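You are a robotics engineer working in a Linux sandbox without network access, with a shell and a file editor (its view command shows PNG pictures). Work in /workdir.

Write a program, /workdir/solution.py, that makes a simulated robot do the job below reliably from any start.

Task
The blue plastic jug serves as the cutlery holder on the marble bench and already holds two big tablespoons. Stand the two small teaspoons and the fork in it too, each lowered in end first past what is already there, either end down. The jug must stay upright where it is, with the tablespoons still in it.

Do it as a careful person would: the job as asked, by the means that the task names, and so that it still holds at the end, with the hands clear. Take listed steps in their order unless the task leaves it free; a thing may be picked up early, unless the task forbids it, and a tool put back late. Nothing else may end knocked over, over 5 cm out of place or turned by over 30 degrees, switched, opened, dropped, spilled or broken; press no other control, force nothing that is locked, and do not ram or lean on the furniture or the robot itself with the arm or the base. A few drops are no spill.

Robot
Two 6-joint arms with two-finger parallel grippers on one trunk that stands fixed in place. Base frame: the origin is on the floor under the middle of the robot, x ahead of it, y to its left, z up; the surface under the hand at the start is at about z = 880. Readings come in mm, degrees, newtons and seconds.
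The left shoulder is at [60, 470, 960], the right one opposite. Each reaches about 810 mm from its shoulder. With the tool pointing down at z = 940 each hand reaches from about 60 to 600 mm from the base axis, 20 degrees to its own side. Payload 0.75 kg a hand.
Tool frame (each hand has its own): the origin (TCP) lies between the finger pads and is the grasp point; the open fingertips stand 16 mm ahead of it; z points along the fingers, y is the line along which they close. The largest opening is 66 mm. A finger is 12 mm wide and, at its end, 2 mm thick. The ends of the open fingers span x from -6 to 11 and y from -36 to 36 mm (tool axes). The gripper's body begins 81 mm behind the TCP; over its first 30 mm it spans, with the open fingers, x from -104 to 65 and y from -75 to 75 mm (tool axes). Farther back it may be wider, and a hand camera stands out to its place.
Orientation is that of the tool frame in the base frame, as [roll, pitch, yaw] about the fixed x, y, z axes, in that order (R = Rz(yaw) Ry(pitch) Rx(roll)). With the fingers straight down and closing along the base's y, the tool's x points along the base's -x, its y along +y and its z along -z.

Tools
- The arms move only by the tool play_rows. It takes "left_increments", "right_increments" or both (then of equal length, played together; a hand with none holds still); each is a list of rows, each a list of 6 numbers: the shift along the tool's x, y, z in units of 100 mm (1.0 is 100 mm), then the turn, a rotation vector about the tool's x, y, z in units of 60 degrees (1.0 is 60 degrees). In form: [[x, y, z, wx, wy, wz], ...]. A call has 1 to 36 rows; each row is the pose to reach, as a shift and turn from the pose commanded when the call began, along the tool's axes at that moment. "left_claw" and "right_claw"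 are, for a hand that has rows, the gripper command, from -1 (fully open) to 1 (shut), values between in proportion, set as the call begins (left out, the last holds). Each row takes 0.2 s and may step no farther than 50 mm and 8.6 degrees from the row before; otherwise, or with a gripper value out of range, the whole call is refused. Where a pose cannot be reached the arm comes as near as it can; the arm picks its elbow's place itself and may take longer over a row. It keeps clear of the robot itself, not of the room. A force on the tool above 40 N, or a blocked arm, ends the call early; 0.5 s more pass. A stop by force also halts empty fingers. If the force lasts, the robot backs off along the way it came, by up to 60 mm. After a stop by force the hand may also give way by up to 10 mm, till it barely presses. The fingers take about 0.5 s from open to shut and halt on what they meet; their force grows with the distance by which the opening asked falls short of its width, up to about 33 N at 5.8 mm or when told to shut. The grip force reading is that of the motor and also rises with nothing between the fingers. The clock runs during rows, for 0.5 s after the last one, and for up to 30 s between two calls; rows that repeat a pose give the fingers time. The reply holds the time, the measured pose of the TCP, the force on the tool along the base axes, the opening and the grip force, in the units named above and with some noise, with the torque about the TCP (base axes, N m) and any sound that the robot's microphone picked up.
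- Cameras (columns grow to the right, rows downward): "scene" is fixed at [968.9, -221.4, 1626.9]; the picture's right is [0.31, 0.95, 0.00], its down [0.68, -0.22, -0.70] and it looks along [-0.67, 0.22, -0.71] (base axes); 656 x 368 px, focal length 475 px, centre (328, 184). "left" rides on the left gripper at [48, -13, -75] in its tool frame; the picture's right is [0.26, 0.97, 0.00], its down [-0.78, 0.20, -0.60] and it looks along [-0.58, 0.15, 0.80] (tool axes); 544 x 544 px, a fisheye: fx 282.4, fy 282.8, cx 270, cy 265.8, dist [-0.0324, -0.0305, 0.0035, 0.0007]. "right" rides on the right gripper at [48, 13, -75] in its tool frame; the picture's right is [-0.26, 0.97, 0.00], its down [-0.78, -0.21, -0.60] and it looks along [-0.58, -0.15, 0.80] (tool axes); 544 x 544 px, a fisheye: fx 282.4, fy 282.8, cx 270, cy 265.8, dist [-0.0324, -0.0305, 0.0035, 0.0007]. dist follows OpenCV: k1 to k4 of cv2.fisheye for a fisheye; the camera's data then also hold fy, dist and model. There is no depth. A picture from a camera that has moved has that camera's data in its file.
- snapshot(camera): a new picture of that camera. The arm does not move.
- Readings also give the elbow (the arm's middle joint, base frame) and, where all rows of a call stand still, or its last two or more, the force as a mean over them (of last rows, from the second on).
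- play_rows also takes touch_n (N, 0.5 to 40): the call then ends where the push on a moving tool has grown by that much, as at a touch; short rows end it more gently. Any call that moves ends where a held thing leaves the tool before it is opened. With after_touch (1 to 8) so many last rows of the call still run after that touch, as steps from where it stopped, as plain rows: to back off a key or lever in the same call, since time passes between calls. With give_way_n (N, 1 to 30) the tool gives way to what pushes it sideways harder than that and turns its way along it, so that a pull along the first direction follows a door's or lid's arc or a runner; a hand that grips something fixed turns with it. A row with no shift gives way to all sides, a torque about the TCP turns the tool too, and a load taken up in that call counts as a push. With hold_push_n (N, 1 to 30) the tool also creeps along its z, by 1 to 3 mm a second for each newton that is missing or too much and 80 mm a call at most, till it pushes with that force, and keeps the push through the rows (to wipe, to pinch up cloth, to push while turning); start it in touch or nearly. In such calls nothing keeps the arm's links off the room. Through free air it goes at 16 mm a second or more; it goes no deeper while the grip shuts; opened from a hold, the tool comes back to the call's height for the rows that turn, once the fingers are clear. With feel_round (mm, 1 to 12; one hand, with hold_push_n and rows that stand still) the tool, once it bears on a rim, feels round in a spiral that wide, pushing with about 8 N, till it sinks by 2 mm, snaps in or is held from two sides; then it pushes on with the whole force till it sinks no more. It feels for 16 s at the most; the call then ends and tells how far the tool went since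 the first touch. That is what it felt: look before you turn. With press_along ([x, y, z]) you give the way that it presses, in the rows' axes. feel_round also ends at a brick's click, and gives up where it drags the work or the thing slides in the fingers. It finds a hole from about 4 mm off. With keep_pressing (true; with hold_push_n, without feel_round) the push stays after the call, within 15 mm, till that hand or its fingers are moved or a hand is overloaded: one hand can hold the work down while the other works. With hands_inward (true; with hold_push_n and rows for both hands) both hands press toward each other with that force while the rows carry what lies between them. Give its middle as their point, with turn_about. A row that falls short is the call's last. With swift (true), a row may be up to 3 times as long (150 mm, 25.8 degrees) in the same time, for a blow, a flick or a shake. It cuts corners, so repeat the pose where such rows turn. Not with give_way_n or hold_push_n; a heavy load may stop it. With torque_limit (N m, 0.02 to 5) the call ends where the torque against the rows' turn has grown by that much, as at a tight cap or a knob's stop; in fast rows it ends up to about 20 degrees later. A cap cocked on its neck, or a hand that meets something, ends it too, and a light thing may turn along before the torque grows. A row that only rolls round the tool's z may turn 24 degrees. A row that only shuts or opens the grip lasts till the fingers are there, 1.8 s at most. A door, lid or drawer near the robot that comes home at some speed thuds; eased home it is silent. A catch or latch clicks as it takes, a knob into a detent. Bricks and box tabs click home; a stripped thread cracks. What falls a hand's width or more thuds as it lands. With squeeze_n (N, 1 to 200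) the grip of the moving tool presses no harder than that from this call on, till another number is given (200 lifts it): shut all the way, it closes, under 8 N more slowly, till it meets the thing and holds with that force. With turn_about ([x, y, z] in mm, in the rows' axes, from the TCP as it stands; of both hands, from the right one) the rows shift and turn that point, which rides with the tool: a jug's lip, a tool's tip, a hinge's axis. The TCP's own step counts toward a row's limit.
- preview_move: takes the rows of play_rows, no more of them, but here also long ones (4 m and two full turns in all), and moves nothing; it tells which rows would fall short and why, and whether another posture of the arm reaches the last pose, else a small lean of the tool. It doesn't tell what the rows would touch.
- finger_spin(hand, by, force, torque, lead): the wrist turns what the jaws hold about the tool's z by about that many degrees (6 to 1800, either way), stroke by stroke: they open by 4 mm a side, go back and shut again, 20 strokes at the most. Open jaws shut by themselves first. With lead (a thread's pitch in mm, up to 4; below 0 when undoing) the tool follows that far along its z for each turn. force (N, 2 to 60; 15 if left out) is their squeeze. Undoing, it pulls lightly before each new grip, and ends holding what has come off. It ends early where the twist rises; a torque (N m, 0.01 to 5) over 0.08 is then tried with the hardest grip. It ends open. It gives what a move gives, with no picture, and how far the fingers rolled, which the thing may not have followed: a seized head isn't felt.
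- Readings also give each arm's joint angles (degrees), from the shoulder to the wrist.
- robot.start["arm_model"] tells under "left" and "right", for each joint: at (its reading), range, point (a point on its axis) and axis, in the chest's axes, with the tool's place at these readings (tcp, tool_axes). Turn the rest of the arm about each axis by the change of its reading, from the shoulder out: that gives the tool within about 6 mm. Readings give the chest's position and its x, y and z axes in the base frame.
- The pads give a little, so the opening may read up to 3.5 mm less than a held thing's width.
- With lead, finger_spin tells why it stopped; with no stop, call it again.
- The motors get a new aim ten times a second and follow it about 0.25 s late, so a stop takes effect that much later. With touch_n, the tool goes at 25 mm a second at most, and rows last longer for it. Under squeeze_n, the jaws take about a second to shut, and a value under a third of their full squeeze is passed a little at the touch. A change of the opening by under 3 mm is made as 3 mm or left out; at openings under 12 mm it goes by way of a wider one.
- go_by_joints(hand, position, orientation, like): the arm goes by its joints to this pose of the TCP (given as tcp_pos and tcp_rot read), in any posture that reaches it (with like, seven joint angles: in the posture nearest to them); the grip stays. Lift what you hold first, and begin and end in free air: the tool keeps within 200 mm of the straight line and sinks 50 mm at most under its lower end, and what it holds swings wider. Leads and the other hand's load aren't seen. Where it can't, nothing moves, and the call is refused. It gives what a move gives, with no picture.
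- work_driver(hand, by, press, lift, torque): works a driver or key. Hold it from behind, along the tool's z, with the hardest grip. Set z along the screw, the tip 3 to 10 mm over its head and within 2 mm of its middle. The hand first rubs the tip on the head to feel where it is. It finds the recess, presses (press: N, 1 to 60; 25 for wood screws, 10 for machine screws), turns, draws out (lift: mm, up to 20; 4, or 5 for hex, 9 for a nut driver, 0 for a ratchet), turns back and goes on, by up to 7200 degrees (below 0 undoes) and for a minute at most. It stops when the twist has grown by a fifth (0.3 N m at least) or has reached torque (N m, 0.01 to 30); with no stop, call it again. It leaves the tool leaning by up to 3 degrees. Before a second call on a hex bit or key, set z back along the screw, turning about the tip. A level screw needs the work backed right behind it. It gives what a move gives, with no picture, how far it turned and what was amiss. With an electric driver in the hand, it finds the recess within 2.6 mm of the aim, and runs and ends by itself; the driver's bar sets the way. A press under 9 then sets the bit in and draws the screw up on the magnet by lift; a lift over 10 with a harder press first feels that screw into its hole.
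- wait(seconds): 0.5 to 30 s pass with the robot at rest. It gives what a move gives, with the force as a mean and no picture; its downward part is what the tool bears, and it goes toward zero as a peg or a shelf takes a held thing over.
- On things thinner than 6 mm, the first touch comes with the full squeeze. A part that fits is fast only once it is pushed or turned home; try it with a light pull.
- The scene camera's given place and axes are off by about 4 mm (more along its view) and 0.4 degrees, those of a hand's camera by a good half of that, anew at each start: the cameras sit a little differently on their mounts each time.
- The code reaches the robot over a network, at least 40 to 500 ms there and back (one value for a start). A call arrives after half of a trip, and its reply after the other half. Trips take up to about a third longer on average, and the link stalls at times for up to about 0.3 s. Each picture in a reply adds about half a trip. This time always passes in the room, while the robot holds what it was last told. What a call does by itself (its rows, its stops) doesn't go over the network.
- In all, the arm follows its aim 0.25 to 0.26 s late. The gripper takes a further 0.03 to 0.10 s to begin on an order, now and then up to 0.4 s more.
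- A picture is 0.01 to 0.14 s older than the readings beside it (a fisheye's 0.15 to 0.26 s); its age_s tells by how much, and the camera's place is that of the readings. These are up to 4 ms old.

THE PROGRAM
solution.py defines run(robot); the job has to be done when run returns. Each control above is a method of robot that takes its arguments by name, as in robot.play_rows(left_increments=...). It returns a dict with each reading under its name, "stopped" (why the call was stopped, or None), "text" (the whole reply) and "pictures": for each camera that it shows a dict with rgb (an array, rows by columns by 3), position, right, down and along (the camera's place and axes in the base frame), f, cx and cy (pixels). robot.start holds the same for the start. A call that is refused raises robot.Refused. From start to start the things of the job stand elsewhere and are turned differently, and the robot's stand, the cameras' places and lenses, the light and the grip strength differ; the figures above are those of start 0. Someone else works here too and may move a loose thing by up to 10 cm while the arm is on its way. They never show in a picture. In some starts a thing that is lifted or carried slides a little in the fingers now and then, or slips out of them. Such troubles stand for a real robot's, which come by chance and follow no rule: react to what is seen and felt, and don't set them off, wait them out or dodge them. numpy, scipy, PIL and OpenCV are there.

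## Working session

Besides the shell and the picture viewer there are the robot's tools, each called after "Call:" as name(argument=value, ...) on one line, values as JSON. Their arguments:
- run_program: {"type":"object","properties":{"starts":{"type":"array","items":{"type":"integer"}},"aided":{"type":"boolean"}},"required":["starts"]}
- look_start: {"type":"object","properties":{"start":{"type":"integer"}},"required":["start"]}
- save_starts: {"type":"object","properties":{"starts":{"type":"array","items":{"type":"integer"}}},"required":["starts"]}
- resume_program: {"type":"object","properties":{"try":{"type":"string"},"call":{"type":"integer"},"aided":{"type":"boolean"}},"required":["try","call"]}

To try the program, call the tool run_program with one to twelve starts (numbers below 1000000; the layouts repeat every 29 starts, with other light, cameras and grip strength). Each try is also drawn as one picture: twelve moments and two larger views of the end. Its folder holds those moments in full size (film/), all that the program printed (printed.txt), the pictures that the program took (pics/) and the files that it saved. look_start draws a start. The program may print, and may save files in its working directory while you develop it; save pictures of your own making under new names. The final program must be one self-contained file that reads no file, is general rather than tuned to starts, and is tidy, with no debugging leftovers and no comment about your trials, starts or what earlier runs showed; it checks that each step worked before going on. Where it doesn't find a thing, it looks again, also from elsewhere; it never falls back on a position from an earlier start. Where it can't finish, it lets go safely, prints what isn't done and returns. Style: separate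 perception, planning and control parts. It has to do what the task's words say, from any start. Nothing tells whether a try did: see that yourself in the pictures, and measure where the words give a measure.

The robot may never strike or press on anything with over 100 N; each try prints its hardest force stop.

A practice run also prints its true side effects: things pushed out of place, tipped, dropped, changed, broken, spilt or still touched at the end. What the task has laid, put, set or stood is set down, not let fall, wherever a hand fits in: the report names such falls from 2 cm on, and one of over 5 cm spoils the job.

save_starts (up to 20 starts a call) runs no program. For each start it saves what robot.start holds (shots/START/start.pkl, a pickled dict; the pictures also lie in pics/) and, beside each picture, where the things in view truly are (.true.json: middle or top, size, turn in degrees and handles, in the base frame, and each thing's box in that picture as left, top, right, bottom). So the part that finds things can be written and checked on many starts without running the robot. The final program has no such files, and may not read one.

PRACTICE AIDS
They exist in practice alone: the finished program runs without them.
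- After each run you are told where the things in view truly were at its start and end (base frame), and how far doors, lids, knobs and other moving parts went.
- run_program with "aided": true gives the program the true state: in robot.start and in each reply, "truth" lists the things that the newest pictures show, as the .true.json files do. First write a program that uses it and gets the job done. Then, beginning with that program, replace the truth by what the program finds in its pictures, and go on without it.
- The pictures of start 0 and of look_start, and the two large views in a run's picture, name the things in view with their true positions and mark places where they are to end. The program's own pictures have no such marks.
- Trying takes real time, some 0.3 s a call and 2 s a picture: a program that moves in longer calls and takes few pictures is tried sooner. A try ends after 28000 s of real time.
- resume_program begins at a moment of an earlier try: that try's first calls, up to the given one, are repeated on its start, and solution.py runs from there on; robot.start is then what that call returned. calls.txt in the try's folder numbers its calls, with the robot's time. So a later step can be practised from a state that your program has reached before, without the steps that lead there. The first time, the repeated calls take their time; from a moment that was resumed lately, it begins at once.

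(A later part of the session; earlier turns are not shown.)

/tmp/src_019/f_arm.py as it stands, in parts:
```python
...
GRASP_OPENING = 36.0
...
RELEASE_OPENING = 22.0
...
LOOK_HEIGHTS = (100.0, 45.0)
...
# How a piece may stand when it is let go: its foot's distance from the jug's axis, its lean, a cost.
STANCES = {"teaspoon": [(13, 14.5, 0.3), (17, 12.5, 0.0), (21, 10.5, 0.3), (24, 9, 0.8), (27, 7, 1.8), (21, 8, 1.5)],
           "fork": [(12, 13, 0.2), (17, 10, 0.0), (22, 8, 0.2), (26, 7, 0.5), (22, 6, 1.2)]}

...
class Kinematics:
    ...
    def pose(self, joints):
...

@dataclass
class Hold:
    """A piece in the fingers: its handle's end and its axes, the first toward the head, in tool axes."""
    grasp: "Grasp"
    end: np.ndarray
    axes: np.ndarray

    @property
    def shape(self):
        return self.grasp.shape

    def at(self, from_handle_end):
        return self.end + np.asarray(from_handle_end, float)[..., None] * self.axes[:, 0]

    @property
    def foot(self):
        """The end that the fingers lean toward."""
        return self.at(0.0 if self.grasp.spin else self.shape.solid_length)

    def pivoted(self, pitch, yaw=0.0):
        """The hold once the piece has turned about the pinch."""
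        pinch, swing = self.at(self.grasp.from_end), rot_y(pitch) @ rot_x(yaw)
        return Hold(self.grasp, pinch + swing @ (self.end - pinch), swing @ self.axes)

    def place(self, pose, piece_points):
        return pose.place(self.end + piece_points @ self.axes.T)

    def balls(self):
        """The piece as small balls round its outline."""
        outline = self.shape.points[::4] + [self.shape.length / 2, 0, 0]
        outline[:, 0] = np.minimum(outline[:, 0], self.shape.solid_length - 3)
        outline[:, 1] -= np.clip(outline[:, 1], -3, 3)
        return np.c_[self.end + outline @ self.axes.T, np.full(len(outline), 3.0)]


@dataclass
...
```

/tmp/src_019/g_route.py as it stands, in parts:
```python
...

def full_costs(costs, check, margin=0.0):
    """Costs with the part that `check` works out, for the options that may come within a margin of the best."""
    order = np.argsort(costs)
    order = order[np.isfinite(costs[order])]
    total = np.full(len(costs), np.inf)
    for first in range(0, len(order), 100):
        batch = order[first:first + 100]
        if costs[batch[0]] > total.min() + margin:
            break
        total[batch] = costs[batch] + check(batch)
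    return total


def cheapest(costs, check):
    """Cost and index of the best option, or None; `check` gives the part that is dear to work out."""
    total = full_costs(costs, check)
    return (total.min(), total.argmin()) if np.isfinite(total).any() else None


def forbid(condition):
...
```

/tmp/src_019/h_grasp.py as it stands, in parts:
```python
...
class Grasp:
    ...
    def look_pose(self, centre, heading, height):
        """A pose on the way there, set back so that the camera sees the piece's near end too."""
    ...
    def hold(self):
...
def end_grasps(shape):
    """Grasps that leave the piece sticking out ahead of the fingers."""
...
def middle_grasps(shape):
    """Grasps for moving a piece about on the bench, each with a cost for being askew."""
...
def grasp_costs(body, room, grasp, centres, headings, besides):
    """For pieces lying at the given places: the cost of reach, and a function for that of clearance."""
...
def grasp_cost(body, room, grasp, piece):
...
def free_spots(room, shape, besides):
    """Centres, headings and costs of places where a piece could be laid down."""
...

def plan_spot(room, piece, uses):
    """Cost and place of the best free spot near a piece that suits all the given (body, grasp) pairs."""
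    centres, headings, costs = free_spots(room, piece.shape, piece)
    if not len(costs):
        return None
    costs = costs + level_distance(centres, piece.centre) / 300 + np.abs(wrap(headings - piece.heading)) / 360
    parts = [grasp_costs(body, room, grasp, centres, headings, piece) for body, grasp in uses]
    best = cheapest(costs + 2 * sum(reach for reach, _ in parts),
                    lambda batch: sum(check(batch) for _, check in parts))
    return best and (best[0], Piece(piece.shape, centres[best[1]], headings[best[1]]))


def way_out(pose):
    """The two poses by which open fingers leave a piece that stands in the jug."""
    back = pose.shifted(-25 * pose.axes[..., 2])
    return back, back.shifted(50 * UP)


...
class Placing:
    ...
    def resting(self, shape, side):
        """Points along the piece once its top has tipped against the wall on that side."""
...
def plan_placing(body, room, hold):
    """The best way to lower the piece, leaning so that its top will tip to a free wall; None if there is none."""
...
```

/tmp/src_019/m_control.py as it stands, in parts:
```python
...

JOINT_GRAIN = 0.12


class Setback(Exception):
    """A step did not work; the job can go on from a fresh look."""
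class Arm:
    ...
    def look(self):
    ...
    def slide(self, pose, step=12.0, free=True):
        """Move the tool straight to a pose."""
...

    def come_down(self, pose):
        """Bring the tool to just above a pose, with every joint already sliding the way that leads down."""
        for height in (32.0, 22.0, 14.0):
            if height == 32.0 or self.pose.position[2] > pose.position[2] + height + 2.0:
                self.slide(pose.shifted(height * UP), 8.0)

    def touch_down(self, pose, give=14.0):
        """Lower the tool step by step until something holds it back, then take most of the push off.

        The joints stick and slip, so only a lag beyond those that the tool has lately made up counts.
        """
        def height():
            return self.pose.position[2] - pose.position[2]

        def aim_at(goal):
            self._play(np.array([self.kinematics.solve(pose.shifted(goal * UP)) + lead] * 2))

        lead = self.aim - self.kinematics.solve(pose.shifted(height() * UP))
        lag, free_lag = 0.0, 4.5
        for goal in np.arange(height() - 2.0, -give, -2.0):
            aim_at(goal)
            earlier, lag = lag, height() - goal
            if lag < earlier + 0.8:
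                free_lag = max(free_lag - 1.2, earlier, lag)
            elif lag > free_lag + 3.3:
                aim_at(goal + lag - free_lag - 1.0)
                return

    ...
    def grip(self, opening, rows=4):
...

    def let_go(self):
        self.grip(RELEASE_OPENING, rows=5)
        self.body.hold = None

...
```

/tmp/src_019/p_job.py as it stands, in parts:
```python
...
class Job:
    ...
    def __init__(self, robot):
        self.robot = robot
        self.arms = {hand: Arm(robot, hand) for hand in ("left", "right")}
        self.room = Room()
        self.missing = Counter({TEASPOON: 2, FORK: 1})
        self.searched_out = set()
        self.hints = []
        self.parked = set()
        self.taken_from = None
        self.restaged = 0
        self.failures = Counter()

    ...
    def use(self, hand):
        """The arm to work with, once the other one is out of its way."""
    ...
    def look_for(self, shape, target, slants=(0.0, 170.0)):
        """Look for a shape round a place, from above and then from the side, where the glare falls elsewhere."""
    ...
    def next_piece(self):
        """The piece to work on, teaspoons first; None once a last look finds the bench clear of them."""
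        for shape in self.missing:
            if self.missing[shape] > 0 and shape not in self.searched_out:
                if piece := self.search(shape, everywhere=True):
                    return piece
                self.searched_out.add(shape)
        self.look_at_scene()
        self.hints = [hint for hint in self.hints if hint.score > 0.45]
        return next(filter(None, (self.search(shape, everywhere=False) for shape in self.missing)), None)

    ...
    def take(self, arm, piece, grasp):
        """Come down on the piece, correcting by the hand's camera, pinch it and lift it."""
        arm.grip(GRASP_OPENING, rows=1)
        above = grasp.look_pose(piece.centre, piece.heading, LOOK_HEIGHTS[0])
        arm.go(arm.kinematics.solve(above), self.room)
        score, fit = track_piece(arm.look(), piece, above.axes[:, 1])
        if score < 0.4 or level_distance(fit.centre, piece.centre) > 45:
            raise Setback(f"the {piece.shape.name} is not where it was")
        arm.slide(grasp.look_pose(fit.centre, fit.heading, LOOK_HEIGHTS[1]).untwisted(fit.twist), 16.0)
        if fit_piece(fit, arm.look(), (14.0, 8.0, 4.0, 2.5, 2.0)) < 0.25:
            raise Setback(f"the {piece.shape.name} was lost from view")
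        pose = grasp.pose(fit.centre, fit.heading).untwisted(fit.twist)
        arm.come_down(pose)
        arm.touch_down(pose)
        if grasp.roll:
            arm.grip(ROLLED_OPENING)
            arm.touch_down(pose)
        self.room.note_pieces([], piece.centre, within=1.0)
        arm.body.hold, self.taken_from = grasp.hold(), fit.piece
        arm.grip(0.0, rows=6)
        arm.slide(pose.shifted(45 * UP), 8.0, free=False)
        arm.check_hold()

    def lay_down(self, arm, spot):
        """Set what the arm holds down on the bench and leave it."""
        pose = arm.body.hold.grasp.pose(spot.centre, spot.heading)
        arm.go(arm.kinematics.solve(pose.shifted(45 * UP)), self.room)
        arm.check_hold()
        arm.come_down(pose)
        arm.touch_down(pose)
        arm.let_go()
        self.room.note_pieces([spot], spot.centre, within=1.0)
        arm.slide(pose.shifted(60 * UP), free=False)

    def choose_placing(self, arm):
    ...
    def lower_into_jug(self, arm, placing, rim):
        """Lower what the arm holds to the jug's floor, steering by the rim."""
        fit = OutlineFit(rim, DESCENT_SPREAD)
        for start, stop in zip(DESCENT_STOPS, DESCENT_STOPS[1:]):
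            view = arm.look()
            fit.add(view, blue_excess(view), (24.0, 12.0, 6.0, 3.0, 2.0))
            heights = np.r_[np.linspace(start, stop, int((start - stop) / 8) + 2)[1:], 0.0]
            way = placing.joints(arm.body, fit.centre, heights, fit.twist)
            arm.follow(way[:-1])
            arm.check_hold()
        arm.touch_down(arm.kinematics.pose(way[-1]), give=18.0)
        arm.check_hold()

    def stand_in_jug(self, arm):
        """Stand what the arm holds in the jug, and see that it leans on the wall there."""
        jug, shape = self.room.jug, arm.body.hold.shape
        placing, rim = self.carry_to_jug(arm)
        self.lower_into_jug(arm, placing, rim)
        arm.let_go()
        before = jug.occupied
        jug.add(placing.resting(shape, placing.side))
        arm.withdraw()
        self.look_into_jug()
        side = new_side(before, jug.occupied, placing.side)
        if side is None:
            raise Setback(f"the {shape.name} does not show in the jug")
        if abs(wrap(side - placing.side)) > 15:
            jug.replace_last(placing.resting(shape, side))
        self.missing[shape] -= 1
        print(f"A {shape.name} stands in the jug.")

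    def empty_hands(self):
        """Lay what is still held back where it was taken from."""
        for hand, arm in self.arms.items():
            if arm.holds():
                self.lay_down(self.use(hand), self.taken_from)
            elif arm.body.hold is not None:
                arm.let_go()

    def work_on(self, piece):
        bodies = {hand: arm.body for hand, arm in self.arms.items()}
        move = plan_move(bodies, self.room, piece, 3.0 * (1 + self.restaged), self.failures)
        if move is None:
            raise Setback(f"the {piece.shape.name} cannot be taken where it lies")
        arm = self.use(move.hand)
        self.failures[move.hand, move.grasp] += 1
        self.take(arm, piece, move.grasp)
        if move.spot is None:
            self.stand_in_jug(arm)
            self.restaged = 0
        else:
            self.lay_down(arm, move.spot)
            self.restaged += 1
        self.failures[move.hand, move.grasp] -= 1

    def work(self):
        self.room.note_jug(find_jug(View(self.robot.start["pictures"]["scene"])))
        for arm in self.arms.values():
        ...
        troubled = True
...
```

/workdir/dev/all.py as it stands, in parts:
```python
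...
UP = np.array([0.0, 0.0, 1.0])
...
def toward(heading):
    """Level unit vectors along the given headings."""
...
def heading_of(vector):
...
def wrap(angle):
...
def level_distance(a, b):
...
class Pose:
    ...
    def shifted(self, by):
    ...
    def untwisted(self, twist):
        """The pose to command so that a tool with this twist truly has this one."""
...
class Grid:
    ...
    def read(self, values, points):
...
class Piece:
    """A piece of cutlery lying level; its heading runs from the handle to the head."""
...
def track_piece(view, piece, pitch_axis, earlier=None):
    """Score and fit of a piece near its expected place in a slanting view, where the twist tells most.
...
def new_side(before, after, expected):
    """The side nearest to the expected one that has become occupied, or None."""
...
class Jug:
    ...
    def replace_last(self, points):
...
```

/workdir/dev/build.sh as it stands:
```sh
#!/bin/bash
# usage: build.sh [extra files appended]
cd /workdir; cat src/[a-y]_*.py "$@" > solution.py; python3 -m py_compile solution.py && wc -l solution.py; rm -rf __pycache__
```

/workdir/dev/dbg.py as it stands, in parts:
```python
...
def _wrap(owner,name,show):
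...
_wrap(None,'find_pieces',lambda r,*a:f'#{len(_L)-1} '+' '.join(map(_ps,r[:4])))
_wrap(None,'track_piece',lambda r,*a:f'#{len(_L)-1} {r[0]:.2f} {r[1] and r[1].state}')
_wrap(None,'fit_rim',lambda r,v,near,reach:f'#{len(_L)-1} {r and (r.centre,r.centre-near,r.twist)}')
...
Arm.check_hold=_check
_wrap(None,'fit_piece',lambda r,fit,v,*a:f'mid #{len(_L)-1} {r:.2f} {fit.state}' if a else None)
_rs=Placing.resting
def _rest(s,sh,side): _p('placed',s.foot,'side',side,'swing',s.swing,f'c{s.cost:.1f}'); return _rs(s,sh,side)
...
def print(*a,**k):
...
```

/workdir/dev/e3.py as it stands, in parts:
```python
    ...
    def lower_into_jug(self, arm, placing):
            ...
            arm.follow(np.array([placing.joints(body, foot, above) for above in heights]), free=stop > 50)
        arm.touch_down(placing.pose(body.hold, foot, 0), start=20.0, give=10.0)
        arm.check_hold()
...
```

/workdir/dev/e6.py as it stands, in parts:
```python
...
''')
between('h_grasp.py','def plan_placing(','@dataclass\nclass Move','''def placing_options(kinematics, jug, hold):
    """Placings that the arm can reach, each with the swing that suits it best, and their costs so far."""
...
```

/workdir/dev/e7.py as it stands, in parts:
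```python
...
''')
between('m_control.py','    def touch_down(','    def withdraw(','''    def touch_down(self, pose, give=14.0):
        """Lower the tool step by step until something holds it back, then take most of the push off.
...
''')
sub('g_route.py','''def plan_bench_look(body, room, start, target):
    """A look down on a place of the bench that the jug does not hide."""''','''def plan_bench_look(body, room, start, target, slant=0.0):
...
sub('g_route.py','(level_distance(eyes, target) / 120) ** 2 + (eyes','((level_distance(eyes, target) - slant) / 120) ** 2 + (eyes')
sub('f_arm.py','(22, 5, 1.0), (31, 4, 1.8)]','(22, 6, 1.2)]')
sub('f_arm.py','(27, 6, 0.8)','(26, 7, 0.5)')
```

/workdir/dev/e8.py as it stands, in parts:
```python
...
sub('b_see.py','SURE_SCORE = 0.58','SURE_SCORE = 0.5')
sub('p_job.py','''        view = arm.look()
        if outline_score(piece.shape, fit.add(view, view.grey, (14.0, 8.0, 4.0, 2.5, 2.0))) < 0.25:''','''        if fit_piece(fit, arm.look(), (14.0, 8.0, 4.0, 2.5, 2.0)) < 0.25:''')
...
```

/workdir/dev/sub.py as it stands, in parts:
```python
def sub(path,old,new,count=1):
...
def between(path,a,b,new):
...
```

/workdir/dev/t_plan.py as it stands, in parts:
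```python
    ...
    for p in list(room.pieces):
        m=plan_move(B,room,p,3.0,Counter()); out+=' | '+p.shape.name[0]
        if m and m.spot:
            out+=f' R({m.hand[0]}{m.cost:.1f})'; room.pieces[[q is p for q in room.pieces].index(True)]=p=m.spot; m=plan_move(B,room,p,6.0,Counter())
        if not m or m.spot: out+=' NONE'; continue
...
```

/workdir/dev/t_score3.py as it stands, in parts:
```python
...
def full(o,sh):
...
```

```bash
cd /workdir/dev; python3 - <<'EOF'
from sub import *
sub('f_arm.py','''[(13, 14.5, 0.3), (17, 12.5, 0.0), (21, 10.5, 0.3), (24, 9, 0.8), (27, 7, 1.8), (21, 8, 1.5)],
           "fork": [(12, 13, 0.2),''','''[(14, 12, 0.6), (18, 11.5, 0.0), (21, 10.5, 0.2), (24, 9, 0.8), (27, 7, 1.8), (21, 8, 1.5)],
           "fork": [(13, 11.5, 0.3),''')
between('g_route.py','def full_costs','def cheapest','''def full_costs(costs, check):
    """Costs with the part that `check` works out, for the options that may turn out best; the rest are endless."""
    order = np.argsort(costs)
    order = order[np.isfinite(costs[order])]
    total = np.full(len(costs), np.inf)
    for first in range(0, len(order), 100):
        batch = order[first:first + 100]
        if costs[batch[0]] > total.min():
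            break
        total[batch] = costs[batch] + check(batch)
    return total


''')
between('h_grasp.py','def plan_spot','def way_out','''def plan_spot(room, piece, laying, taking, spent):
    """Cost and place of the best free spot near a piece, for the (body, grasp) pairs that lay and take it.

    It must differ from the spent spots, and should stay in reach if the piece lands a little farther off.
    """
    centres, headings, costs = free_spots(room, piece.shape, piece)
    if not len(costs):
        return None
    costs = costs + level_distance(centres, piece.centre) / 300 + np.abs(wrap(headings - piece.heading)) / 360
    for spot in spent:
        costs += forbid((level_distance(centres, spot.centre) < 40) & (np.abs(wrap(headings - spot.heading)) < 20))
    parts = [grasp_costs(body, room, grasp, centres, headings, piece) for body, grasp in (laying, taking)]
    body, grasp = taking
    farther = centres + 20 * toward(heading_of(centres - body.kinematics.shoulder))
    costs += np.minimum(grasp_costs(body, room, grasp, farther, headings, piece)[0], 4.0)
    best = cheapest(costs + 2 * sum(reach for reach, _ in parts),
                    lambda batch: sum(check(batch) for _, check in parts))
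    return best and (best[0], Piece(piece.shape, centres[best[1]], headings[best[1]]))


''')
between('h_grasp.py','@dataclass\nclass Move',None,'''@dataclass
class Move:
    """What to do next with a piece: take it this way, and lay it on a spot or, with none, put it in the jug."""
    cost: float
    hand: str
    grasp: Grasp
    spot: Piece = None


def approach(hand, grasp):
    """What grasps have in common if they see a piece from much the same side."""
    return hand, grasp.from_end, grasp.spin


def plan_move(bodies, room, piece, spent, failures):
    """The best move for a piece, or None, given the spots tried for it and a count of failed approaches."""

    def taking_cost(hand, grasp):
        return grasp_cost(bodies[hand], room, grasp, piece) + 2.0 * failures[approach(hand, grasp)] ** 2

    restaging_cost = 3.0 * (1 + len(spent))
    placings = {(hand, grasp): plan_placing(body, room, grasp.hold())
                for hand, body in bodies.items() for grasp in end_grasps(piece.shape)}
    placings = {key: placing.cost for key, placing in placings.items() if placing}
    moves = [Move(cost + taking_cost(*key), *key) for key, cost in placings.items()]
    if placings and min(move.cost for move in moves) > min(placings.values()) + restaging_cost:
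        finals = {approach(*key): key for key in sorted(placings, key=placings.get, reverse=True)}
        for hand, body in bodies.items():
            takes = [(cost + taking_cost(hand, grasp), grasp) for cost, grasp in middle_grasps(piece.shape)]
            takes = [take for take in sorted(takes, key=lambda take: take[0])[:5] if np.isfinite(take[0])]
            for (cost, grasp), final in product(takes, finals.values()):
                if spot := plan_spot(room, piece, (body, grasp), (bodies[final[0]], final[1]), [piece, *spent]):
                    moves.append(Move(cost + spot[0] + placings[final] + restaging_cost, hand, grasp, spot[1]))
    return min((move for move in moves if np.isfinite(move.cost)), key=lambda move: move.cost, default=None)
''')
between('m_control.py','    def come_down','    def touch_down','''    def come_down(self, pose):
        """Bring the tool to just above a pose, with every joint already sliding the way that leads down."""
        self.slide(pose.shifted(32 * UP), 8.0)
        for height in (22.0, 14.0):
            if self.pose.position[2] > pose.position[2] + height + 2.0:
                self.slide(pose.shifted(height * UP), 8.0)

''')
between('m_control.py','    def let_go',None,'''    def pinch(self, hold):
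        """Shut the fingers, and open them again unless they have met something as wide as a handle."""
        self.grip(0.0, rows=6)
        self.body.hold = hold
        if not self.holds() or self.width > WIDEST_HANDLE:
            self.let_go(GRASP_OPENING)

    def let_go(self, opening=RELEASE_OPENING):
        self.grip(opening, rows=5)
        self.body.hold = None

    def holds(self):
        return self.body.hold is not None and self.width > NARROWEST_HANDLE

    def check_hold(self):
        if not self.holds():
            raise Setback(f"there is nothing in the {self.hand} hand")
''')
sub('m_control.py','JOINT_GRAIN = 0.12\n','JOINT_GRAIN = 0.12\nNARROWEST_HANDLE = 2.5\nWIDEST_HANDLE = 13.0\n')
between('p_job.py','        score, fit = track_piece','        pose = grasp.pose(fit','''        score, fit = track_piece(arm.look(), piece, above.axes[:, 1])
        if score < 0.4 or level_distance(fit.centre, piece.centre) > 45:
            raise Setback(f"the {piece.shape.name} is not where it was")
        arm.slide(grasp.look_pose(fit.centre, fit.heading, LOOK_HEIGHTS[1]).untwisted(fit.twist), 16.0)
        score, fit = track_piece(arm.look(), fit.piece, above.axes[:, 1], fit)
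        if score < 0.33 or np.abs(fit.twist).max() > 11:
            raise Setback(f"the {piece.shape.name} was lost from view")
''')
sub('p_job.py','''        arm.body.hold, self.taken_from = grasp.hold(), fit.piece
        arm.grip(0.0, rows=6)
''','''        self.taken_from = fit.piece
        arm.pinch(grasp.hold())
''')
sub('p_job.py','give=18.0','give=10.0')
between('p_job.py','        side = new_side','    def empty_hands','''        side = new_side(before, jug.occupied, placing.side)
        if side is None:
            print(f"A {shape.name} was let go in the jug but does not show; looking for it round the jug.")
            self.look_for(shape, jug.foot)
            return
        if abs(wrap(side - placing.side)) > 15:
            jug.replace_last(placing.resting(shape, side))
        print(f"A {shape.name} stands in the jug.")

''')
sub('p_job.py','''        arm.let_go()
        before = jug.occupied
''','''        arm.let_go()
        self.missing[shape] -= 1
        before = jug.occupied
''')
between('p_job.py','    def work_on','    def work(self)','''    def work_on(self, piece):
        bodies = {hand: arm.body for hand, arm in self.arms.items()}
        move = plan_move(bodies, self.room, piece, self.spent_spots, self.failures)
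        if move is None:
            raise Setback(f"the {piece.shape.name} cannot be taken where it lies")
        arm = self.use(move.hand)
        self.failures[approach(move.hand, move.grasp)] += 1
        self.take(arm, piece, move.grasp)
        if move.spot is None:
            self.stand_in_jug(arm)
            self.spent_spots, self.failures = [], Counter()
        else:
            self.lay_down(arm, move.spot)
            self.spent_spots.append(move.spot)
            self.failures[approach(move.hand, move.grasp)] -= 1

''')
sub('p_job.py','self.restaged = 0\n        self.failures','self.spent_spots = []\n        self.failures')
sub('p_job.py','hint.score > 0.45','hint.score > 0.4')
EOF
sed -i "s/m=plan_move(B,room,p,3.0,Counter())/m=plan_move(B,room,p,[],Counter())/; s/m=plan_move(B,room,p,6.0,Counter())/m=plan_move(B,room,p,[p],Counter())/" t_plan.py
python3 - <<'EOF'
s=open('/workdir/dev/dbg.py').read()
s=s.replace("_wrap(None,'track_piece',lambda r,*a:f'#{len(_L)-1} {r[0]:.2f} {r[1] and r[1].state}')","_wrap(None,'track_piece',lambda r,*a:('mid ' if len(a)>3 else '')+f'#{len(_L)-1} {r[0]:.2f} {r[1] and r[1].state}')")
s=s.replace("_wrap(None,'fit_piece',lambda r,fit,v,*a:f'mid #{len(_L)-1} {r:.2f} {fit.state}' if a else None)\n","")
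open('/workdir/dev/dbg.py','w').write(s)
EOF
(python3 t_plan.py 0 15 > /tmp/a.txt & python3 t_plan.py 15 29 > /tmp/b.txt; wait); cat /tmp/a.txt /tmp/b.txt | sed 's/  */ /g'
```

```text
 0 e287 | t l48 c6.7/6.5 s 118 r27 w16 l7 g5 | t l48 c9.7/9.7 s 78 r18 w16 l11 g9 | f R(r11.3) l48 c7.7/7.7 U s 158 r22 w16 l6 g3 2s
 1 e356 | t l48 c7.7/7.6 s 157 r21 w16 l10 g-3 | t l37 c9.8/9.1 s 87 r18 w16 l11 g6 | f l48 c7.0/7.0 s-153 r22 w16 l8 g4 2s
 2 e269 | t R(l8.6) l48 c5.3/5.3 s 150 r21 w16 l10 g-3 | t R(l9.0) l48 c5.1/5.1 s-130 r21 w16 l10 g-1 | f r37 c4.6/4.5 U s -60 r26 w16 l7 g9 4s
 3 e293 | t R(l10.4) l48 c6.1/6.1 s-144 r21 w0 l10 g-1 | t l48 c5.1/5.1 s -74 r27 w0 l7 g4 | f l48 c5.2/5.2 s 156 r17 w16 l10 g1 3s
 4 e242 | t l48 c7.5/7.0 s 172 r21 w16 l10 g0 | t R(l10.0) l48 c4.7/4.7 s 102 r27 w0 l7 g4 | f r48 c4.2/4.2 s-128 r22 w16 l8 g-1 4s
 5 e248 | t l48 c4.9/4.9 s 105 r27 w16 l7 g4 | t l48 c4.9/4.9 s-125 r21 w16 l10 g-1 | f r48 c4.9/4.9 U s 155 r22 w16 l6 g7 3s
 6 e290 | t l48 c5.6/5.3 s-131 r24 w16 l9 g-2 | t l43 c8.5/6.1 s -71 r27 w0 l7 g6 | f r37 c5.3/5.3 s 99 r26 w16 l7 g6 3s
 7 e350 | t R(l8.4) l48 c5.1/5.1 s 107 r27 w16 l7 g2 | t R(l9.5) l48 c6.2/6.2 s -83 r27 w16 l7 g5 | f r48 c5.2/3.6 U s 177 r22 w16 l6 g5 4s
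 8 e296 | t R(l10.1) l48 c5.8/5.8 s-151 r21 w16 l10 g1 | t l48 c5.0/5.0 s -81 r27 w16 l7 g2 | f r43 c9.0/9.0 U s -61 r26 w16 l7 g5 5s
 9 e350 | t l48 c7.4/5.3 s-133 r24 w16 l9 g-2 | t R(l9.4) l48 c5.1/5.1 s 97 r27 w0 l7 g5 | f R(r7.4) l48 c1.6/1.3 s 167 r22 w0 l8 g8 3s
10 e269 | t l48 c5.0/5.0 s 104 r27 w16 l7 g3 | t R(l8.9) l48 c5.2/5.2 s 154 r21 w16 l10 g0 | f r43 c4.2/4.1 s-126 r26 w16 l7 g2 3s
11 e296 | t R(l10.5) l48 c6.4/6.4 s 168 r18 w16 l11 g-1 | t R(l8.2) l48 c4.8/4.8 s 98 r27 w0 l7 g6 | f R(r12.8) l48 c7.8/7.8 U s 118 r22 w0 l8 g8 5s
12 e341 | t l48 c5.5/5.4 s 98 r27 w16 l7 g5 | t l48 c5.2/5.2 s -72 r27 w16 l7 g5 | f r43 c6.2/6.2 s 178 r22 w16 l6 g5 2s
13 e293 | t l48 c7.0/6.2 s 155 r24 w16 l9 g-1 | t l48 c5.5/5.5 s 95 r27 w0 l7 g7 | f R(r10.5) l48 c6.6/6.6 s-165 r22 w16 l6 g8 3s
14 e257 | t r48 c6.0/5.9 s-121 r21 w16 l10 g-3 | t R(l10.1) l43 c7.0/6.9 s 109 r27 w16 l7 g-1 | f r37 c3.7/3.7 U s -71 r26 w16 l7 g9 3s
15 e308 | t l48 c9.5/9.5 s 74 r18 w16 l11 g7 | t l37 c9.9/8.6 s -66 r18 w16 l11 g6 | f R(r4.9) r48 c1.7/1.7 s 154 r26 w16 l7 g6 5s
16 e266 | t l48 c5.8/5.3 s-133 r24 w16 l9 g-2 | t R(l9.9) l48 c5.5/5.5 s -73 r27 w16 l7 g6 | f r43 c1.8/1.8 U s 117 r26 w0 l7 g7 4s
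17 e251 | t l48 c5.3/4.9 s 104 r27 w0 l7 g3 | t l48 c5.0/5.0 s 154 r21 w0 l10 g0 | f r48 c1.7/1.7 U s -96 r26 w16 l7 g6 3s
18 e284 | t R(l10.5) l48 c5.1/5.1 s -74 r27 w0 l7 g5 | t l48 c4.3/4.3 s 156 r21 w0 l10 g-1 | f R(r5.6) l48 c2.0/2.0 U s-134 r26 w0 l7 g6 8s
19 e356 | t R(l8.7) l48 c5.2/5.2 s 157 r24 w16 l9 g-2 | t R(l8.4) l48 c5.1/5.1 s 97 r27 w0 l7 g6 | f R(r9.5) l48 c4.9/4.9 s-163 r22 w16 l8 g6 4s
21 e248 | t R(l7.9) l48 c4.5/4.5 s -77 r27 w16 l7 g4 | t l48 c5.1/4.3 s 153 r21 w16 l10 g-0 | f r48 c5.8/5.8 s-137 r22 w16 l6 g8 5s
22 e302 | t l48 c4.6/4.6 s 152 r21 w16 l10 g-1 | t R(l9.2) l48 c6.0/6.0 s 102 r27 w0 l7 g3 | f R(r10.0) r48 c6.8/6.8 s-118 r22 w16 l6 g4 5s
23 e344 | t R(l7.7) l48 c4.3/4.3 s 153 r21 w16 l10 g-1 | t R(l9.4) l48 c5.4/5.4 s-127 r24 w16 l9 g-3 | f r37 c4.7/3.7 s -77 r26 w16 l7 g8 5s
24 e278 | t l48 c5.3/5.3 s -74 r27 w16 l7 g4 | t l48 c4.3/4.2 s 156 r21 w16 l10 g0 | f R(r5.0) l48 c1.8/1.8 U s-134 r22 w0 l8 g7 4s
25 e242 | t l48 c4.9/4.9 s 105 r27 w16 l7 g3 | t R(l10.5) l48 c5.2/5.2 s 175 r21 w16 l10 g2 | f R(r6.8) r37 c3.7/3.7 s -95 r26 w16 l7 g2 5s
26 e272 | t l48 c4.8/4.8 s 99 r27 w0 l7 g4 | t l48 c4.6/4.6 s -81 r27 w16 l7 g3 | f l48 c1.2/1.2 U s 169 r22 w16 l8 g8 2s
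27 e296 | t R(l9.7) l48 c6.2/6.2 s-146 r21 w16 l10 g-1 | t R(l9.0) l48 c5.2/5.2 s -76 r27 w0 l7 g4 | f R(r5.2) r48 c1.9/1.9 U s 124 r26 w16 l7 g6 8s
28 e251 | t l48 c5.0/5.0 s 106 r27 w16 l7 g3 | t R(l10.3) l43 c7.0/7.0 s -64 r24 w16 l9 g7 | f r48 c1.7/1.7 s-174 r22 w16 l8 g6 3s
```

```bash
cd /workdir; dev/build.sh dev/dbg.py
```

```text
1761 solution.py
```

Call:
run_program(starts=[11,20,21,22,23,24,25,26,27,28], aided=true)

```text
start 11: the program ran to its end; ended at 517 s after 352 calls; force stops 0; side effects: none; picture: runs/020_start11/film.png
truly, at the start (base frame, mm): teaspoon middle [312.0, 170.0, 883.0], turned -1.0 degrees; teaspoon middle [526.0, 313.0, 883.0], turned 49.0 degrees; fork middle [524.0, -221.0, 884.0], turned -1.0 degrees; tablespoon middle [440.0, 43.0, 971.0], turned -128.0 degrees; measuring jug middle [445.0, 59.0, 945.0], turned -118.0 degrees; tablespoon middle [455.0, 50.0, 964.0], turned 163.0 degrees; coffee cup middle [610.0, 180.0, 906.0], turned 90.0 degrees; tea glass middle [610.0, 0.0, 924.0], turned 90.0 degrees; arak glass middle [610.0, 80.0, 921.0], turned 90.0 degrees; clay dish middle [630.0, -138.0, 899.0], turned 90.0 degrees; dough ball middle [670.0, 325.0, 909.0], turned 90.0 degrees
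truly, at the end (base frame, mm): teaspoon middle [475.0, 111.0, 945.0], turned 137.0 degrees; jug top [457.0, 80.0, 884.0], turned -118.0 degrees; teaspoon middle [496.0, 73.0, 946.0], turned 77.0 degrees; fork middle [499.0, 83.0, 978.0], turned -90.0 degrees; pomegranate half middle [623.0, -515.0, 916.0], turned 90.0 degrees; lemon half middle [623.0, -420.0, 911.0], turned 90.0 degrees; dough cloth middle [418.0, 792.0, 883.0], its own corners [[328.0, 871.0, 881.0], [328.0, 864.0, 883.0], [333.0, 865.0, 884.0], [339.0, 868.0, 886.0]], 27% lying open; orange half middle [623.0, -325.0, 915.0], turned 90.0 degrees
truly, parts that move: dough press ram slides from 0 (shut) to 86 (open) mm: -0 at the start, -0 to -0 on the way, -0 at the end
A teaspoon stands in the jug.
A teaspoon stands in the jug.
A fork stands in the jug.
All three are in the jug.

start 20: the program ran to its end; ended at 295 s after 182 calls; force stops 0; side effects: none; picture: runs/020_start20/film.png
truly, at the start (base frame, mm): teaspoon middle [294.0, 424.0, 883.0], turned 153.0 degrees; jug top [391.0, 79.0, 884.0], turned 15.0 degrees; teaspoon middle [311.0, 231.0, 883.0], turned -118.0 degrees; fork middle [321.0, -65.0, 884.0], turned 77.0 degrees; pomegranate half middle [573.0, -465.0, 916.0], turned 90.0 degrees; lemon half middle [573.0, -370.0, 911.0], turned 90.0 degrees; dough ball middle [620.0, 450.0, 909.0], turned 90.0 degrees; fruit board middle [620.0, -370.0, 888.0], turned -90.0 degrees; dough ball middle [620.0, 375.0, 909.0], turned 90.0 degrees; orange half middle [573.0, -275.0, 915.0], turned 90.0 degrees; pomegranate half middle [667.0, -465.0, 916.0], turned 90.0 degrees; dough board middle [620.0, 450.0, 886.0], turned -90.0 degrees; dough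 ball middle [620.0, 525.0, 909.0], turned 90.0 degrees; coffee cup middle [564.0, 230.0, 906.0], turned 90.0 degrees; lemon half middle [667.0, -370.0, 911.0], turned 90.0 degrees; drinking glass middle [690.0, -584.0, 933.0], turned 90.0 degrees
truly, at the end (base frame, mm): jug top [391.0, 79.0, 884.0], turned 15.0 degrees; fork middle [382.0, 121.0, 978.0], turned 5.0 degrees; pomegranate half middle [573.0, -465.0, 916.0], turned 90.0 degrees; lemon half middle [573.0, -370.0, 911.0], turned 90.0 degrees; dough ball middle [620.0, 450.0, 909.0], turned 90.0 degrees; dough ball middle [620.0, 525.0, 909.0], turned 90.0 degrees; orange half middle [573.0, -275.0, 915.0], turned 90.0 degrees; dough ball middle [620.0, 375.0, 909.0], turned 90.0 degrees; dough board middle [620.0, 450.0, 886.0], turned -90.0 degrees; fruit board middle [620.0, -370.0, 888.0], turned -90.0 degrees
truly, parts that move: right bowl cupboard door turns from 0 (shut) to 100 (open) degrees: 0 at the start, 0 to 0 on the way, 0 at the end
A teaspoon stands in the jug.
A teaspoon stands in the jug.
A fork stands in the jug.
All three are in the jug.

start 21: the program ran to its end; ended at 382 s after 225 calls; force stops 0; side effects: none; picture: runs/020_start21/film.png
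truly, at the start (base frame, mm): teaspoon middle [297.0, 239.0, 883.0], turned -5.0 degrees; teaspoon middle [408.0, 297.0, 883.0], turned 162.0 degrees; fork middle [328.0, -157.0, 884.0], turned -5.0 degrees; tablespoon middle [371.0, 58.0, 964.0], turned -1.0 degrees; measuring jug middle [382.0, 53.0, 945.0], turned 77.0 degrees; tablespoon middle [383.0, 70.0, 971.0], turned 68.0 degrees; tea glass middle [590.0, 53.0, 924.0], turned 90.0 degrees; clay dish middle [610.0, -85.0, 899.0], turned 90.0 degrees; arak glass middle [590.0, 133.0, 921.0], turned 90.0 degrees; coffee cup middle [590.0, 233.0, 906.0], turned 90.0 degrees; dough ball middle [620.0, 325.0, 909.0], turned 90.0 degrees; dough ball middle [620.0, 400.0, 909.0], turned 90.0 degrees; dough board middle [620.0, 400.0, 886.0], turned -90.0 degrees; dough ball middle [620.0, 475.0, 909.0], turned 90.0 degrees; orange half middle [573.0, -325.0, 915.0], turned 90.0 degrees
truly, at the end (base frame, mm): teaspoon middle [373.0, 30.0, 926.0], turned 100.0 degrees; jug top [377.0, 29.0, 884.0], turned 77.0 degrees; teaspoon middle [400.0, 39.0, 936.0], turned 86.0 degrees; fork middle [413.0, 10.0, 977.0], turned 85.0 degrees; pomegranate half middle [573.0, -515.0, 916.0], turned 90.0 degrees; lemon half middle [573.0, -420.0, 911.0], turned 90.0 degrees; orange half middle [573.0, -325.0, 915.0], turned 90.0 degrees; fruit board middle [620.0, -420.0, 888.0], turned -90.0 degrees; dough board middle [620.0, 400.0, 886.0], turned -90.0 degrees; dough ball middle [620.0, 325.0, 909.0], turned 90.0 degrees
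A teaspoon stands in the jug.
A teaspoon stands in the jug.
A fork stands in the jug.
All three are in the jug.

start 22: the program ran to its end; ended at 1096 s after 574 calls; force stops 13, the hardest at 40 N; side effects: none; picture: runs/020_start22/film.png
truly, at the start (base frame, mm): teaspoon middle [364.0, 281.0, 883.0], turned 153.0 degrees; teaspoon middle [510.0, 298.0, 883.0], turned -2.0 degrees; fork middle [404.0, -227.0, 884.0], turned -49.0 degrees; tablespoon middle [390.0, 36.0, 971.0], turned -141.0 degrees; measuring jug middle [399.0, 51.0, 945.0], turned -132.0 degrees; tablespoon middle [406.0, 41.0, 964.0], turned 150.0 degrees; tea glass middle [544.0, 0.0, 924.0], turned 90.0 degrees; arak glass middle [544.0, 80.0, 921.0], turned 90.0 degrees; clay dish middle [564.0, -138.0, 899.0], turned 90.0 degrees; coffee cup middle [544.0, 180.0, 906.0], turned 90.0 degrees; dough ball middle [670.0, 325.0, 909.0], turned 90.0 degrees
truly, at the end (base frame, mm): teaspoon middle [445.0, 46.0, 945.0], turned 60.0 degrees; jug top [415.0, 69.0, 884.0], turned -132.0 degrees; teaspoon middle [441.0, 96.0, 945.0], turned 128.0 degrees; fork middle [456.0, 67.0, 978.0], turned -96.0 degrees; pomegranate half middle [623.0, -515.0, 916.0], turned 90.0 degrees; lemon half middle [623.0, -420.0, 911.0], turned 90.0 degrees; orange half middle [623.0, -325.0, 915.0], turned 90.0 degrees; dough cloth middle [419.0, 792.0, 883.0], its own corners [[328.0, 871.0, 881.0], [328.0, 864.0, 883.0], [333.0, 864.0, 884.0], [339.0, 868.0, 886.0]], 27% lying open
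A teaspoon stands in the jug.
A teaspoon stands in the jug.
Setback: the right arm stopped: stopped in row 2 (right hand): the force on the tool passed its limit at 40 N 
Setback: the right arm stopped: stopped in row 4 (right hand): the force on the tool passed its limit at 40 N 
Setback: the right arm stopped: stopped in row 8 (right hand): the force on the tool passed its limit at 40 N 
Setback: the right arm stopped: stopped in row 2 (right hand): the force on the tool passed its limit at 40 N 
Setback: the right arm stopped: stopped in row 4 (right hand): the force on the tool passed its limit at 40 N 
Setback: the right arm stopped: stopped in row 4 (right hand): the force on the tool passed its limit at 40 N 
Setback: the right arm stopped: stopped in row 4 (right hand): the force on the tool passed its limit at 40 N 
Setback: the right arm stopped: stopped in row 3 (right hand): the force on the tool passed its limit at 40 N 
Setback: the right arm stopped: stopped in row 4 (right hand): the force on the tool passed its limit at 40 N 
Setback: the right arm stopped: stopped in row 4 (right hand): the force on the tool passed its limit at 40 N 
Setback: the right arm stopped: stopped in row 7 (right hand): the force on the tool passed its limit at 40 N 
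Setback: the left arm stopped: left hand out of reach, approached as far as the arm can.
Setback: the left arm stopped: stopped in row 4 (left hand): the force on the tool passed its limit at 40 N (t
Setback: the left arm stopped: stopped in row 4 (left hand): the force on the tool passed its limit at 40 N (t
A fork stands in the jug.
All three are in the jug.

start 23: the program ran to its end; ended at 589 s after 366 calls; force stops 0; side effects: none; picture: runs/020_start23/film.png
truly, at the start (base frame, mm): teaspoon middle [393.0, 289.0, 883.0], turned -9.0 degrees; teaspoon middle [462.0, 163.0, 883.0], turned 90.0 degrees; fork middle [543.0, -182.0, 884.0], turned 22.0 degrees; tablespoon middle [428.0, 26.0, 964.0], turned 39.0 degrees; tablespoon middle [430.0, 42.0, 971.0], turned 108.0 degrees; measuring jug middle [440.0, 29.0, 945.0], turned 117.0 degrees; tea glass middle [690.0, -21.0, 924.0], turned 90.0 degrees
truly, at the end (base frame, mm): teaspoon middle [475.0, -14.0, 943.0], turned 7.0 degrees; jug top [451.0, 8.0, 884.0], turned 117.0 degrees; teaspoon middle [484.0, -2.0, 944.0], turned 9.0 degrees; fork middle [489.0, 33.0, 979.0], turned 128.0 degrees; dough cloth middle [468.0, 742.0, 883.0], its own corners [[378.0, 821.0, 881.0], [378.0, 814.0, 883.0], [383.0, 815.0, 884.0], [389.0, 818.0, 886.0]], 27% lying open
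Setback: the teaspoon cannot be taken where it lies.
A teaspoon stands in the jug.
Setback: there is no way into the jug for the teaspoon.
A teaspoon stands in the jug.
A fork stands in the jug.
All three are in the jug.

start 24: the program ran to its end; ended at 593 s after 354 calls; force stops 0; side effects: none; picture: runs/020_start24/film.png
truly, at the start (base frame, mm): teaspoon middle [316.0, 415.0, 883.0], turned -169.0 degrees; teaspoon middle [506.0, 335.0, 883.0], turned -89.0 degrees; fork middle [381.0, -181.0, 884.0], turned 89.0 degrees; tablespoon middle [440.0, 110.0, 964.0], turned 15.0 degrees; measuring jug middle [453.0, 108.0, 945.0], turned 94.0 degrees; tablespoon middle [448.0, 124.0, 971.0], turned 84.0 degrees; tea glass middle [558.0, 50.0, 924.0], turned 90.0 degrees; arak glass middle [558.0, 130.0, 921.0], turned 90.0 degrees; clay dish middle [578.0, -88.0, 899.0], turned 90.0 degrees; coffee cup middle [558.0, 230.0, 906.0], turned 90.0 degrees; dough ball middle [670.0, 375.0, 909.0], turned 90.0 degrees
truly, at the end (base frame, mm): teaspoon middle [492.0, 87.0, 945.0], turned 91.0 degrees; jug top [454.0, 83.0, 884.0], turned 94.0 degrees; teaspoon middle [469.0, 52.0, 945.0], turned 18.0 degrees; fork middle [439.0, 44.0, 978.0], turned 167.0 degrees; pomegranate half middle [623.0, -465.0, 916.0], turned 90.0 degrees; lemon half middle [623.0, -370.0, 911.0], turned 90.0 degrees; coffee cup middle [558.0, 230.0, 906.0], turned 90.0 degrees
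truly, parts that move: dough press ram slides from 0 (shut) to 86 (open) mm: -0 at the start, -0 to -0 on the way, -0 at the end; left bowl cupboard door turns from 0 (shut) to 100 (open) degrees: 0 at the start, 0 to 0 on the way, 0 at the end
Setback: there is nothing in the left hand.
A teaspoon stands in the jug.
A teaspoon stands in the jug.
A fork stands in the jug.
All three are in the jug.

start 25: the program ran to its end; ended at 414 s after 256 calls; force stops 0; side effects: none; picture: runs/020_start25/film.png
truly, at the start (base frame, mm): teaspoon middle [283.0, 165.0, 883.0], turned 152.0 degrees; teaspoon middle [479.0, 147.0, 883.0], turned 88.0 degrees; fork middle [362.0, -196.0, 884.0], turned -53.0 degrees; tablespoon middle [448.0, 21.0, 971.0], turned 166.0 degrees; tablespoon middle [461.0, 11.0, 964.0], turned 97.0 degrees; measuring jug middle [465.0, 22.0, 945.0], turned 175.0 degrees; tea glass middle [613.0, -50.0, 924.0], turned 90.0 degrees; coffee cup middle [613.0, 130.0, 906.0], turned 90.0 degrees; arak glass middle [613.0, 30.0, 921.0], turned 90.0 degrees; clay dish middle [633.0, -188.0, 899.0], turned 90.0 degrees; dough ball middle [620.0, 275.0, 909.0], turned 90.0 degrees; orange half middle [573.0, -375.0, 915.0], turned 90.0 degrees
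truly, at the end (base frame, mm): teaspoon middle [524.0, 14.0, 945.0], turned 70.0 degrees; jug top [489.0, 20.0, 884.0], turned 175.0 degrees; teaspoon middle [504.0, -16.0, 946.0], turned 22.0 degrees; fork middle [504.0, 61.0, 978.0], turned 159.0 degrees; lemon half middle [573.0, -470.0, 911.0], turned 90.0 degrees; pomegranate half middle [573.0, -565.0, 916.0], turned 90.0 degrees; orange half middle [573.0, -375.0, 915.0], turned 90.0 degrees; fruit board middle [620.0, -470.0, 888.0], turned -90.0 degrees; dough ball middle [620.0, 350.0, 909.0], turned 90.0 degrees
A teaspoon stands in the jug.
A teaspoon stands in the jug.
A fork stands in the jug.
All three are in the jug.

start 26: the program ran to its end; ended at 280 s after 184 calls; force stops 0; side effects: none; picture: runs/020_start26/film.png
truly, at the start (base frame, mm): teaspoon middle [327.0, 375.0, 883.0], turned -178.0 degrees; teaspoon middle [494.0, 275.0, 883.0], turned 173.0 degrees; fork middle [453.0, -139.0, 884.0], turned 62.0 degrees; tablespoon middle [381.0, 164.0, 971.0], turned -78.0 degrees; measuring jug middle [372.0, 178.0, 945.0], turned -69.0 degrees; tablespoon middle [384.0, 180.0, 964.0], turned -147.0 degrees; coffee cup middle [640.0, 279.0, 906.0], turned 90.0 degrees; tea glass middle [640.0, 99.0, 924.0], turned 90.0 degrees; dough ball middle [670.0, 375.0, 909.0], turned 90.0 degrees; clay dish middle [660.0, -39.0, 899.0], turned 90.0 degrees; arak glass middle [640.0, 179.0, 921.0], turned 90.0 degrees; dough ball middle [670.0, 450.0, 909.0], turned 90.0 degrees; dough board middle [670.0, 450.0, 886.0], turned -90.0 degrees; dough ball middle [670.0, 525.0, 909.0], turned 90.0 degrees; orange half middle [623.0, -275.0, 915.0], turned 90.0 degrees
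truly, at the end (base frame, mm): teaspoon middle [361.0, 206.0, 927.0], turned -26.0 degrees; jug top [364.0, 201.0, 884.0], turned -69.0 degrees; teaspoon middle [383.0, 226.0, 943.0], turned -171.0 degrees; fork middle [404.0, 220.0, 979.0], turned -55.0 degrees; measuring jug middle [372.0, 178.0, 945.0], turned -69.0 degrees; tablespoon middle [384.0, 180.0, 964.0], turned -150.0 degrees; tablespoon middle [379.0, 164.0, 971.0], turned -63.0 degrees; pomegranate half middle [623.0, -465.0, 916.0], turned 90.0 degrees; lemon half middle [623.0, -370.0, 911.0], turned 90.0 degrees
truly, parts that move: left bowl cupboard door turns from 0 (shut) to 100 (open) degrees: 0 at the start, 0 to 0 on the way, 0 at the end
A teaspoon stands in the jug.
A teaspoon stands in the jug.
A fork stands in the jug.
All three are in the jug.

start 27: the program ran to its end; ended at 538 s after 314 calls; force stops 0; side effects: none; picture: runs/020_start27/film.png
truly, at the start (base frame, mm): teaspoon middle [331.0, 198.0, 883.0], turned 54.0 degrees; teaspoon middle [553.0, 245.0, 883.0], turned 40.0 degrees; fork middle [494.0, -155.0, 884.0], turned 45.0 degrees; measuring jug middle [382.0, 18.0, 945.0], turned 6.0 degrees; tablespoon middle [384.0, 30.0, 964.0], turned -72.0 degrees; tablespoon middle [398.0, 23.0, 971.0], turned -3.0 degrees; coffee cup middle [640.0, 141.0, 906.0], turned 90.0 degrees; dough ball middle [670.0, 325.0, 909.0], turned 90.0 degrees; arak glass middle [640.0, 41.0, 921.0], turned 90.0 degrees; tea glass middle [640.0, -39.0, 924.0], turned 90.0 degrees; dough ball middle [670.0, 400.0, 909.0], turned 90.0 degrees; dough board middle [670.0, 400.0, 886.0], turned -90.0 degrees; clay dish middle [660.0, -177.0, 899.0], turned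 90.0 degrees; dough ball middle [670.0, 475.0, 909.0], turned 90.0 degrees
truly, at the end (base frame, mm): teaspoon middle [335.0, 21.0, 938.0], turned -24.0 degrees; jug top [358.0, 15.0, 884.0], turned 6.0 degrees; teaspoon middle [350.0, 7.0, 929.0], turned 40.0 degrees; fork middle [334.0, 50.0, 978.0], turned 24.0 degrees; pomegranate half middle [623.0, -515.0, 916.0], turned 90.0 degrees; lemon half middle [623.0, -420.0, 911.0], turned 90.0 degrees; orange half middle [623.0, -325.0, 915.0], turned 90.0 degrees
truly, parts that move: dough press ram slides from 0 (shut) to 86 (open) mm: -0 at the start, -0 to -0 on the way, -0 at the end
A teaspoon stands in the jug.
A teaspoon stands in the jug.
A fork stands in the jug.
All three are in the jug.

start 28: the program ran to its end; ended at 373 s after 223 calls; force stops 0; side effects: none; picture: runs/020_start28/film.png
truly, at the start (base frame, mm): teaspoon middle [288.0, 285.0, 883.0], turned 162.0 degrees; jug top [372.0, 70.0, 884.0], turned -86.0 degrees; teaspoon middle [391.0, 281.0, 883.0], turned 16.0 degrees; fork middle [312.0, -184.0, 884.0], turned -64.0 degrees; tablespoon middle [378.0, 29.0, 971.0], turned -95.0 degrees; measuring jug middle [374.0, 45.0, 945.0], turned -86.0 degrees; tablespoon middle [386.0, 44.0, 964.0], turned -164.0 degrees; coffee cup middle [553.0, 180.0, 906.0], turned 90.0 degrees; dough ball middle [620.0, 325.0, 909.0], turned 90.0 degrees; dough ball middle [620.0, 400.0, 909.0], turned 90.0 degrees; dough board middle [620.0, 400.0, 886.0], turned -90.0 degrees; tea glass middle [553.0, 0.0, 924.0], turned 90.0 degrees; arak glass middle [553.0, 80.0, 921.0], turned 90.0 degrees; dough ball middle [620.0, 475.0, 909.0], turned 90.0 degrees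; clay dish middle [573.0, -138.0, 899.0], turned 90.0 degrees; coffee bean beaker middle [720.0, 199.0, 923.0], turned -90.0 degrees
truly, at the end (base frame, mm): teaspoon middle [338.0, 56.0, 945.0], turned -71.0 degrees; jug top [372.0, 70.0, 884.0], turned -86.0 degrees; teaspoon middle [370.0, 81.0, 928.0], turned 96.0 degrees; fork middle [374.0, 115.0, 979.0], turned 169.0 degrees; pomegranate half middle [573.0, -515.0, 916.0], turned 90.0 degrees; lemon half middle [573.0, -420.0, 911.0], turned 90.0 degrees; orange half middle [573.0, -325.0, 915.0], turned 90.0 degrees; garlic clove middle [551.0, 647.0, 886.0], turned 154.0 degrees; dough ball middle [620.0, 475.0, 909.0], turned 90.0 degrees; dough ball middle [620.0, 400.0, 909.0], turned 90.0 degrees; dough cloth middle [369.0, 792.0, 883.0], its own corners [[278.0, 871.0, 881.0], [278.0, 864.0, 883.0], [283.0, 864.0, 884.0], [289.0, 868.0, 886.0]], 27% lying open; fruit board middle [620.0, -420.0, 888.0], turned -90.0 degrees; dough board middle [620.0, 400.0, 886.0], turned -90.0 degrees
truly, parts that move: right bowl cupboard door turns from 0 (shut) to 100 (open) degrees: 0 at the start, 0 to 0 on the way, 0 at the end
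A teaspoon stands in the jug.
A teaspoon stands in the jug.
A fork stands in the jug.
All three are in the jug.
```

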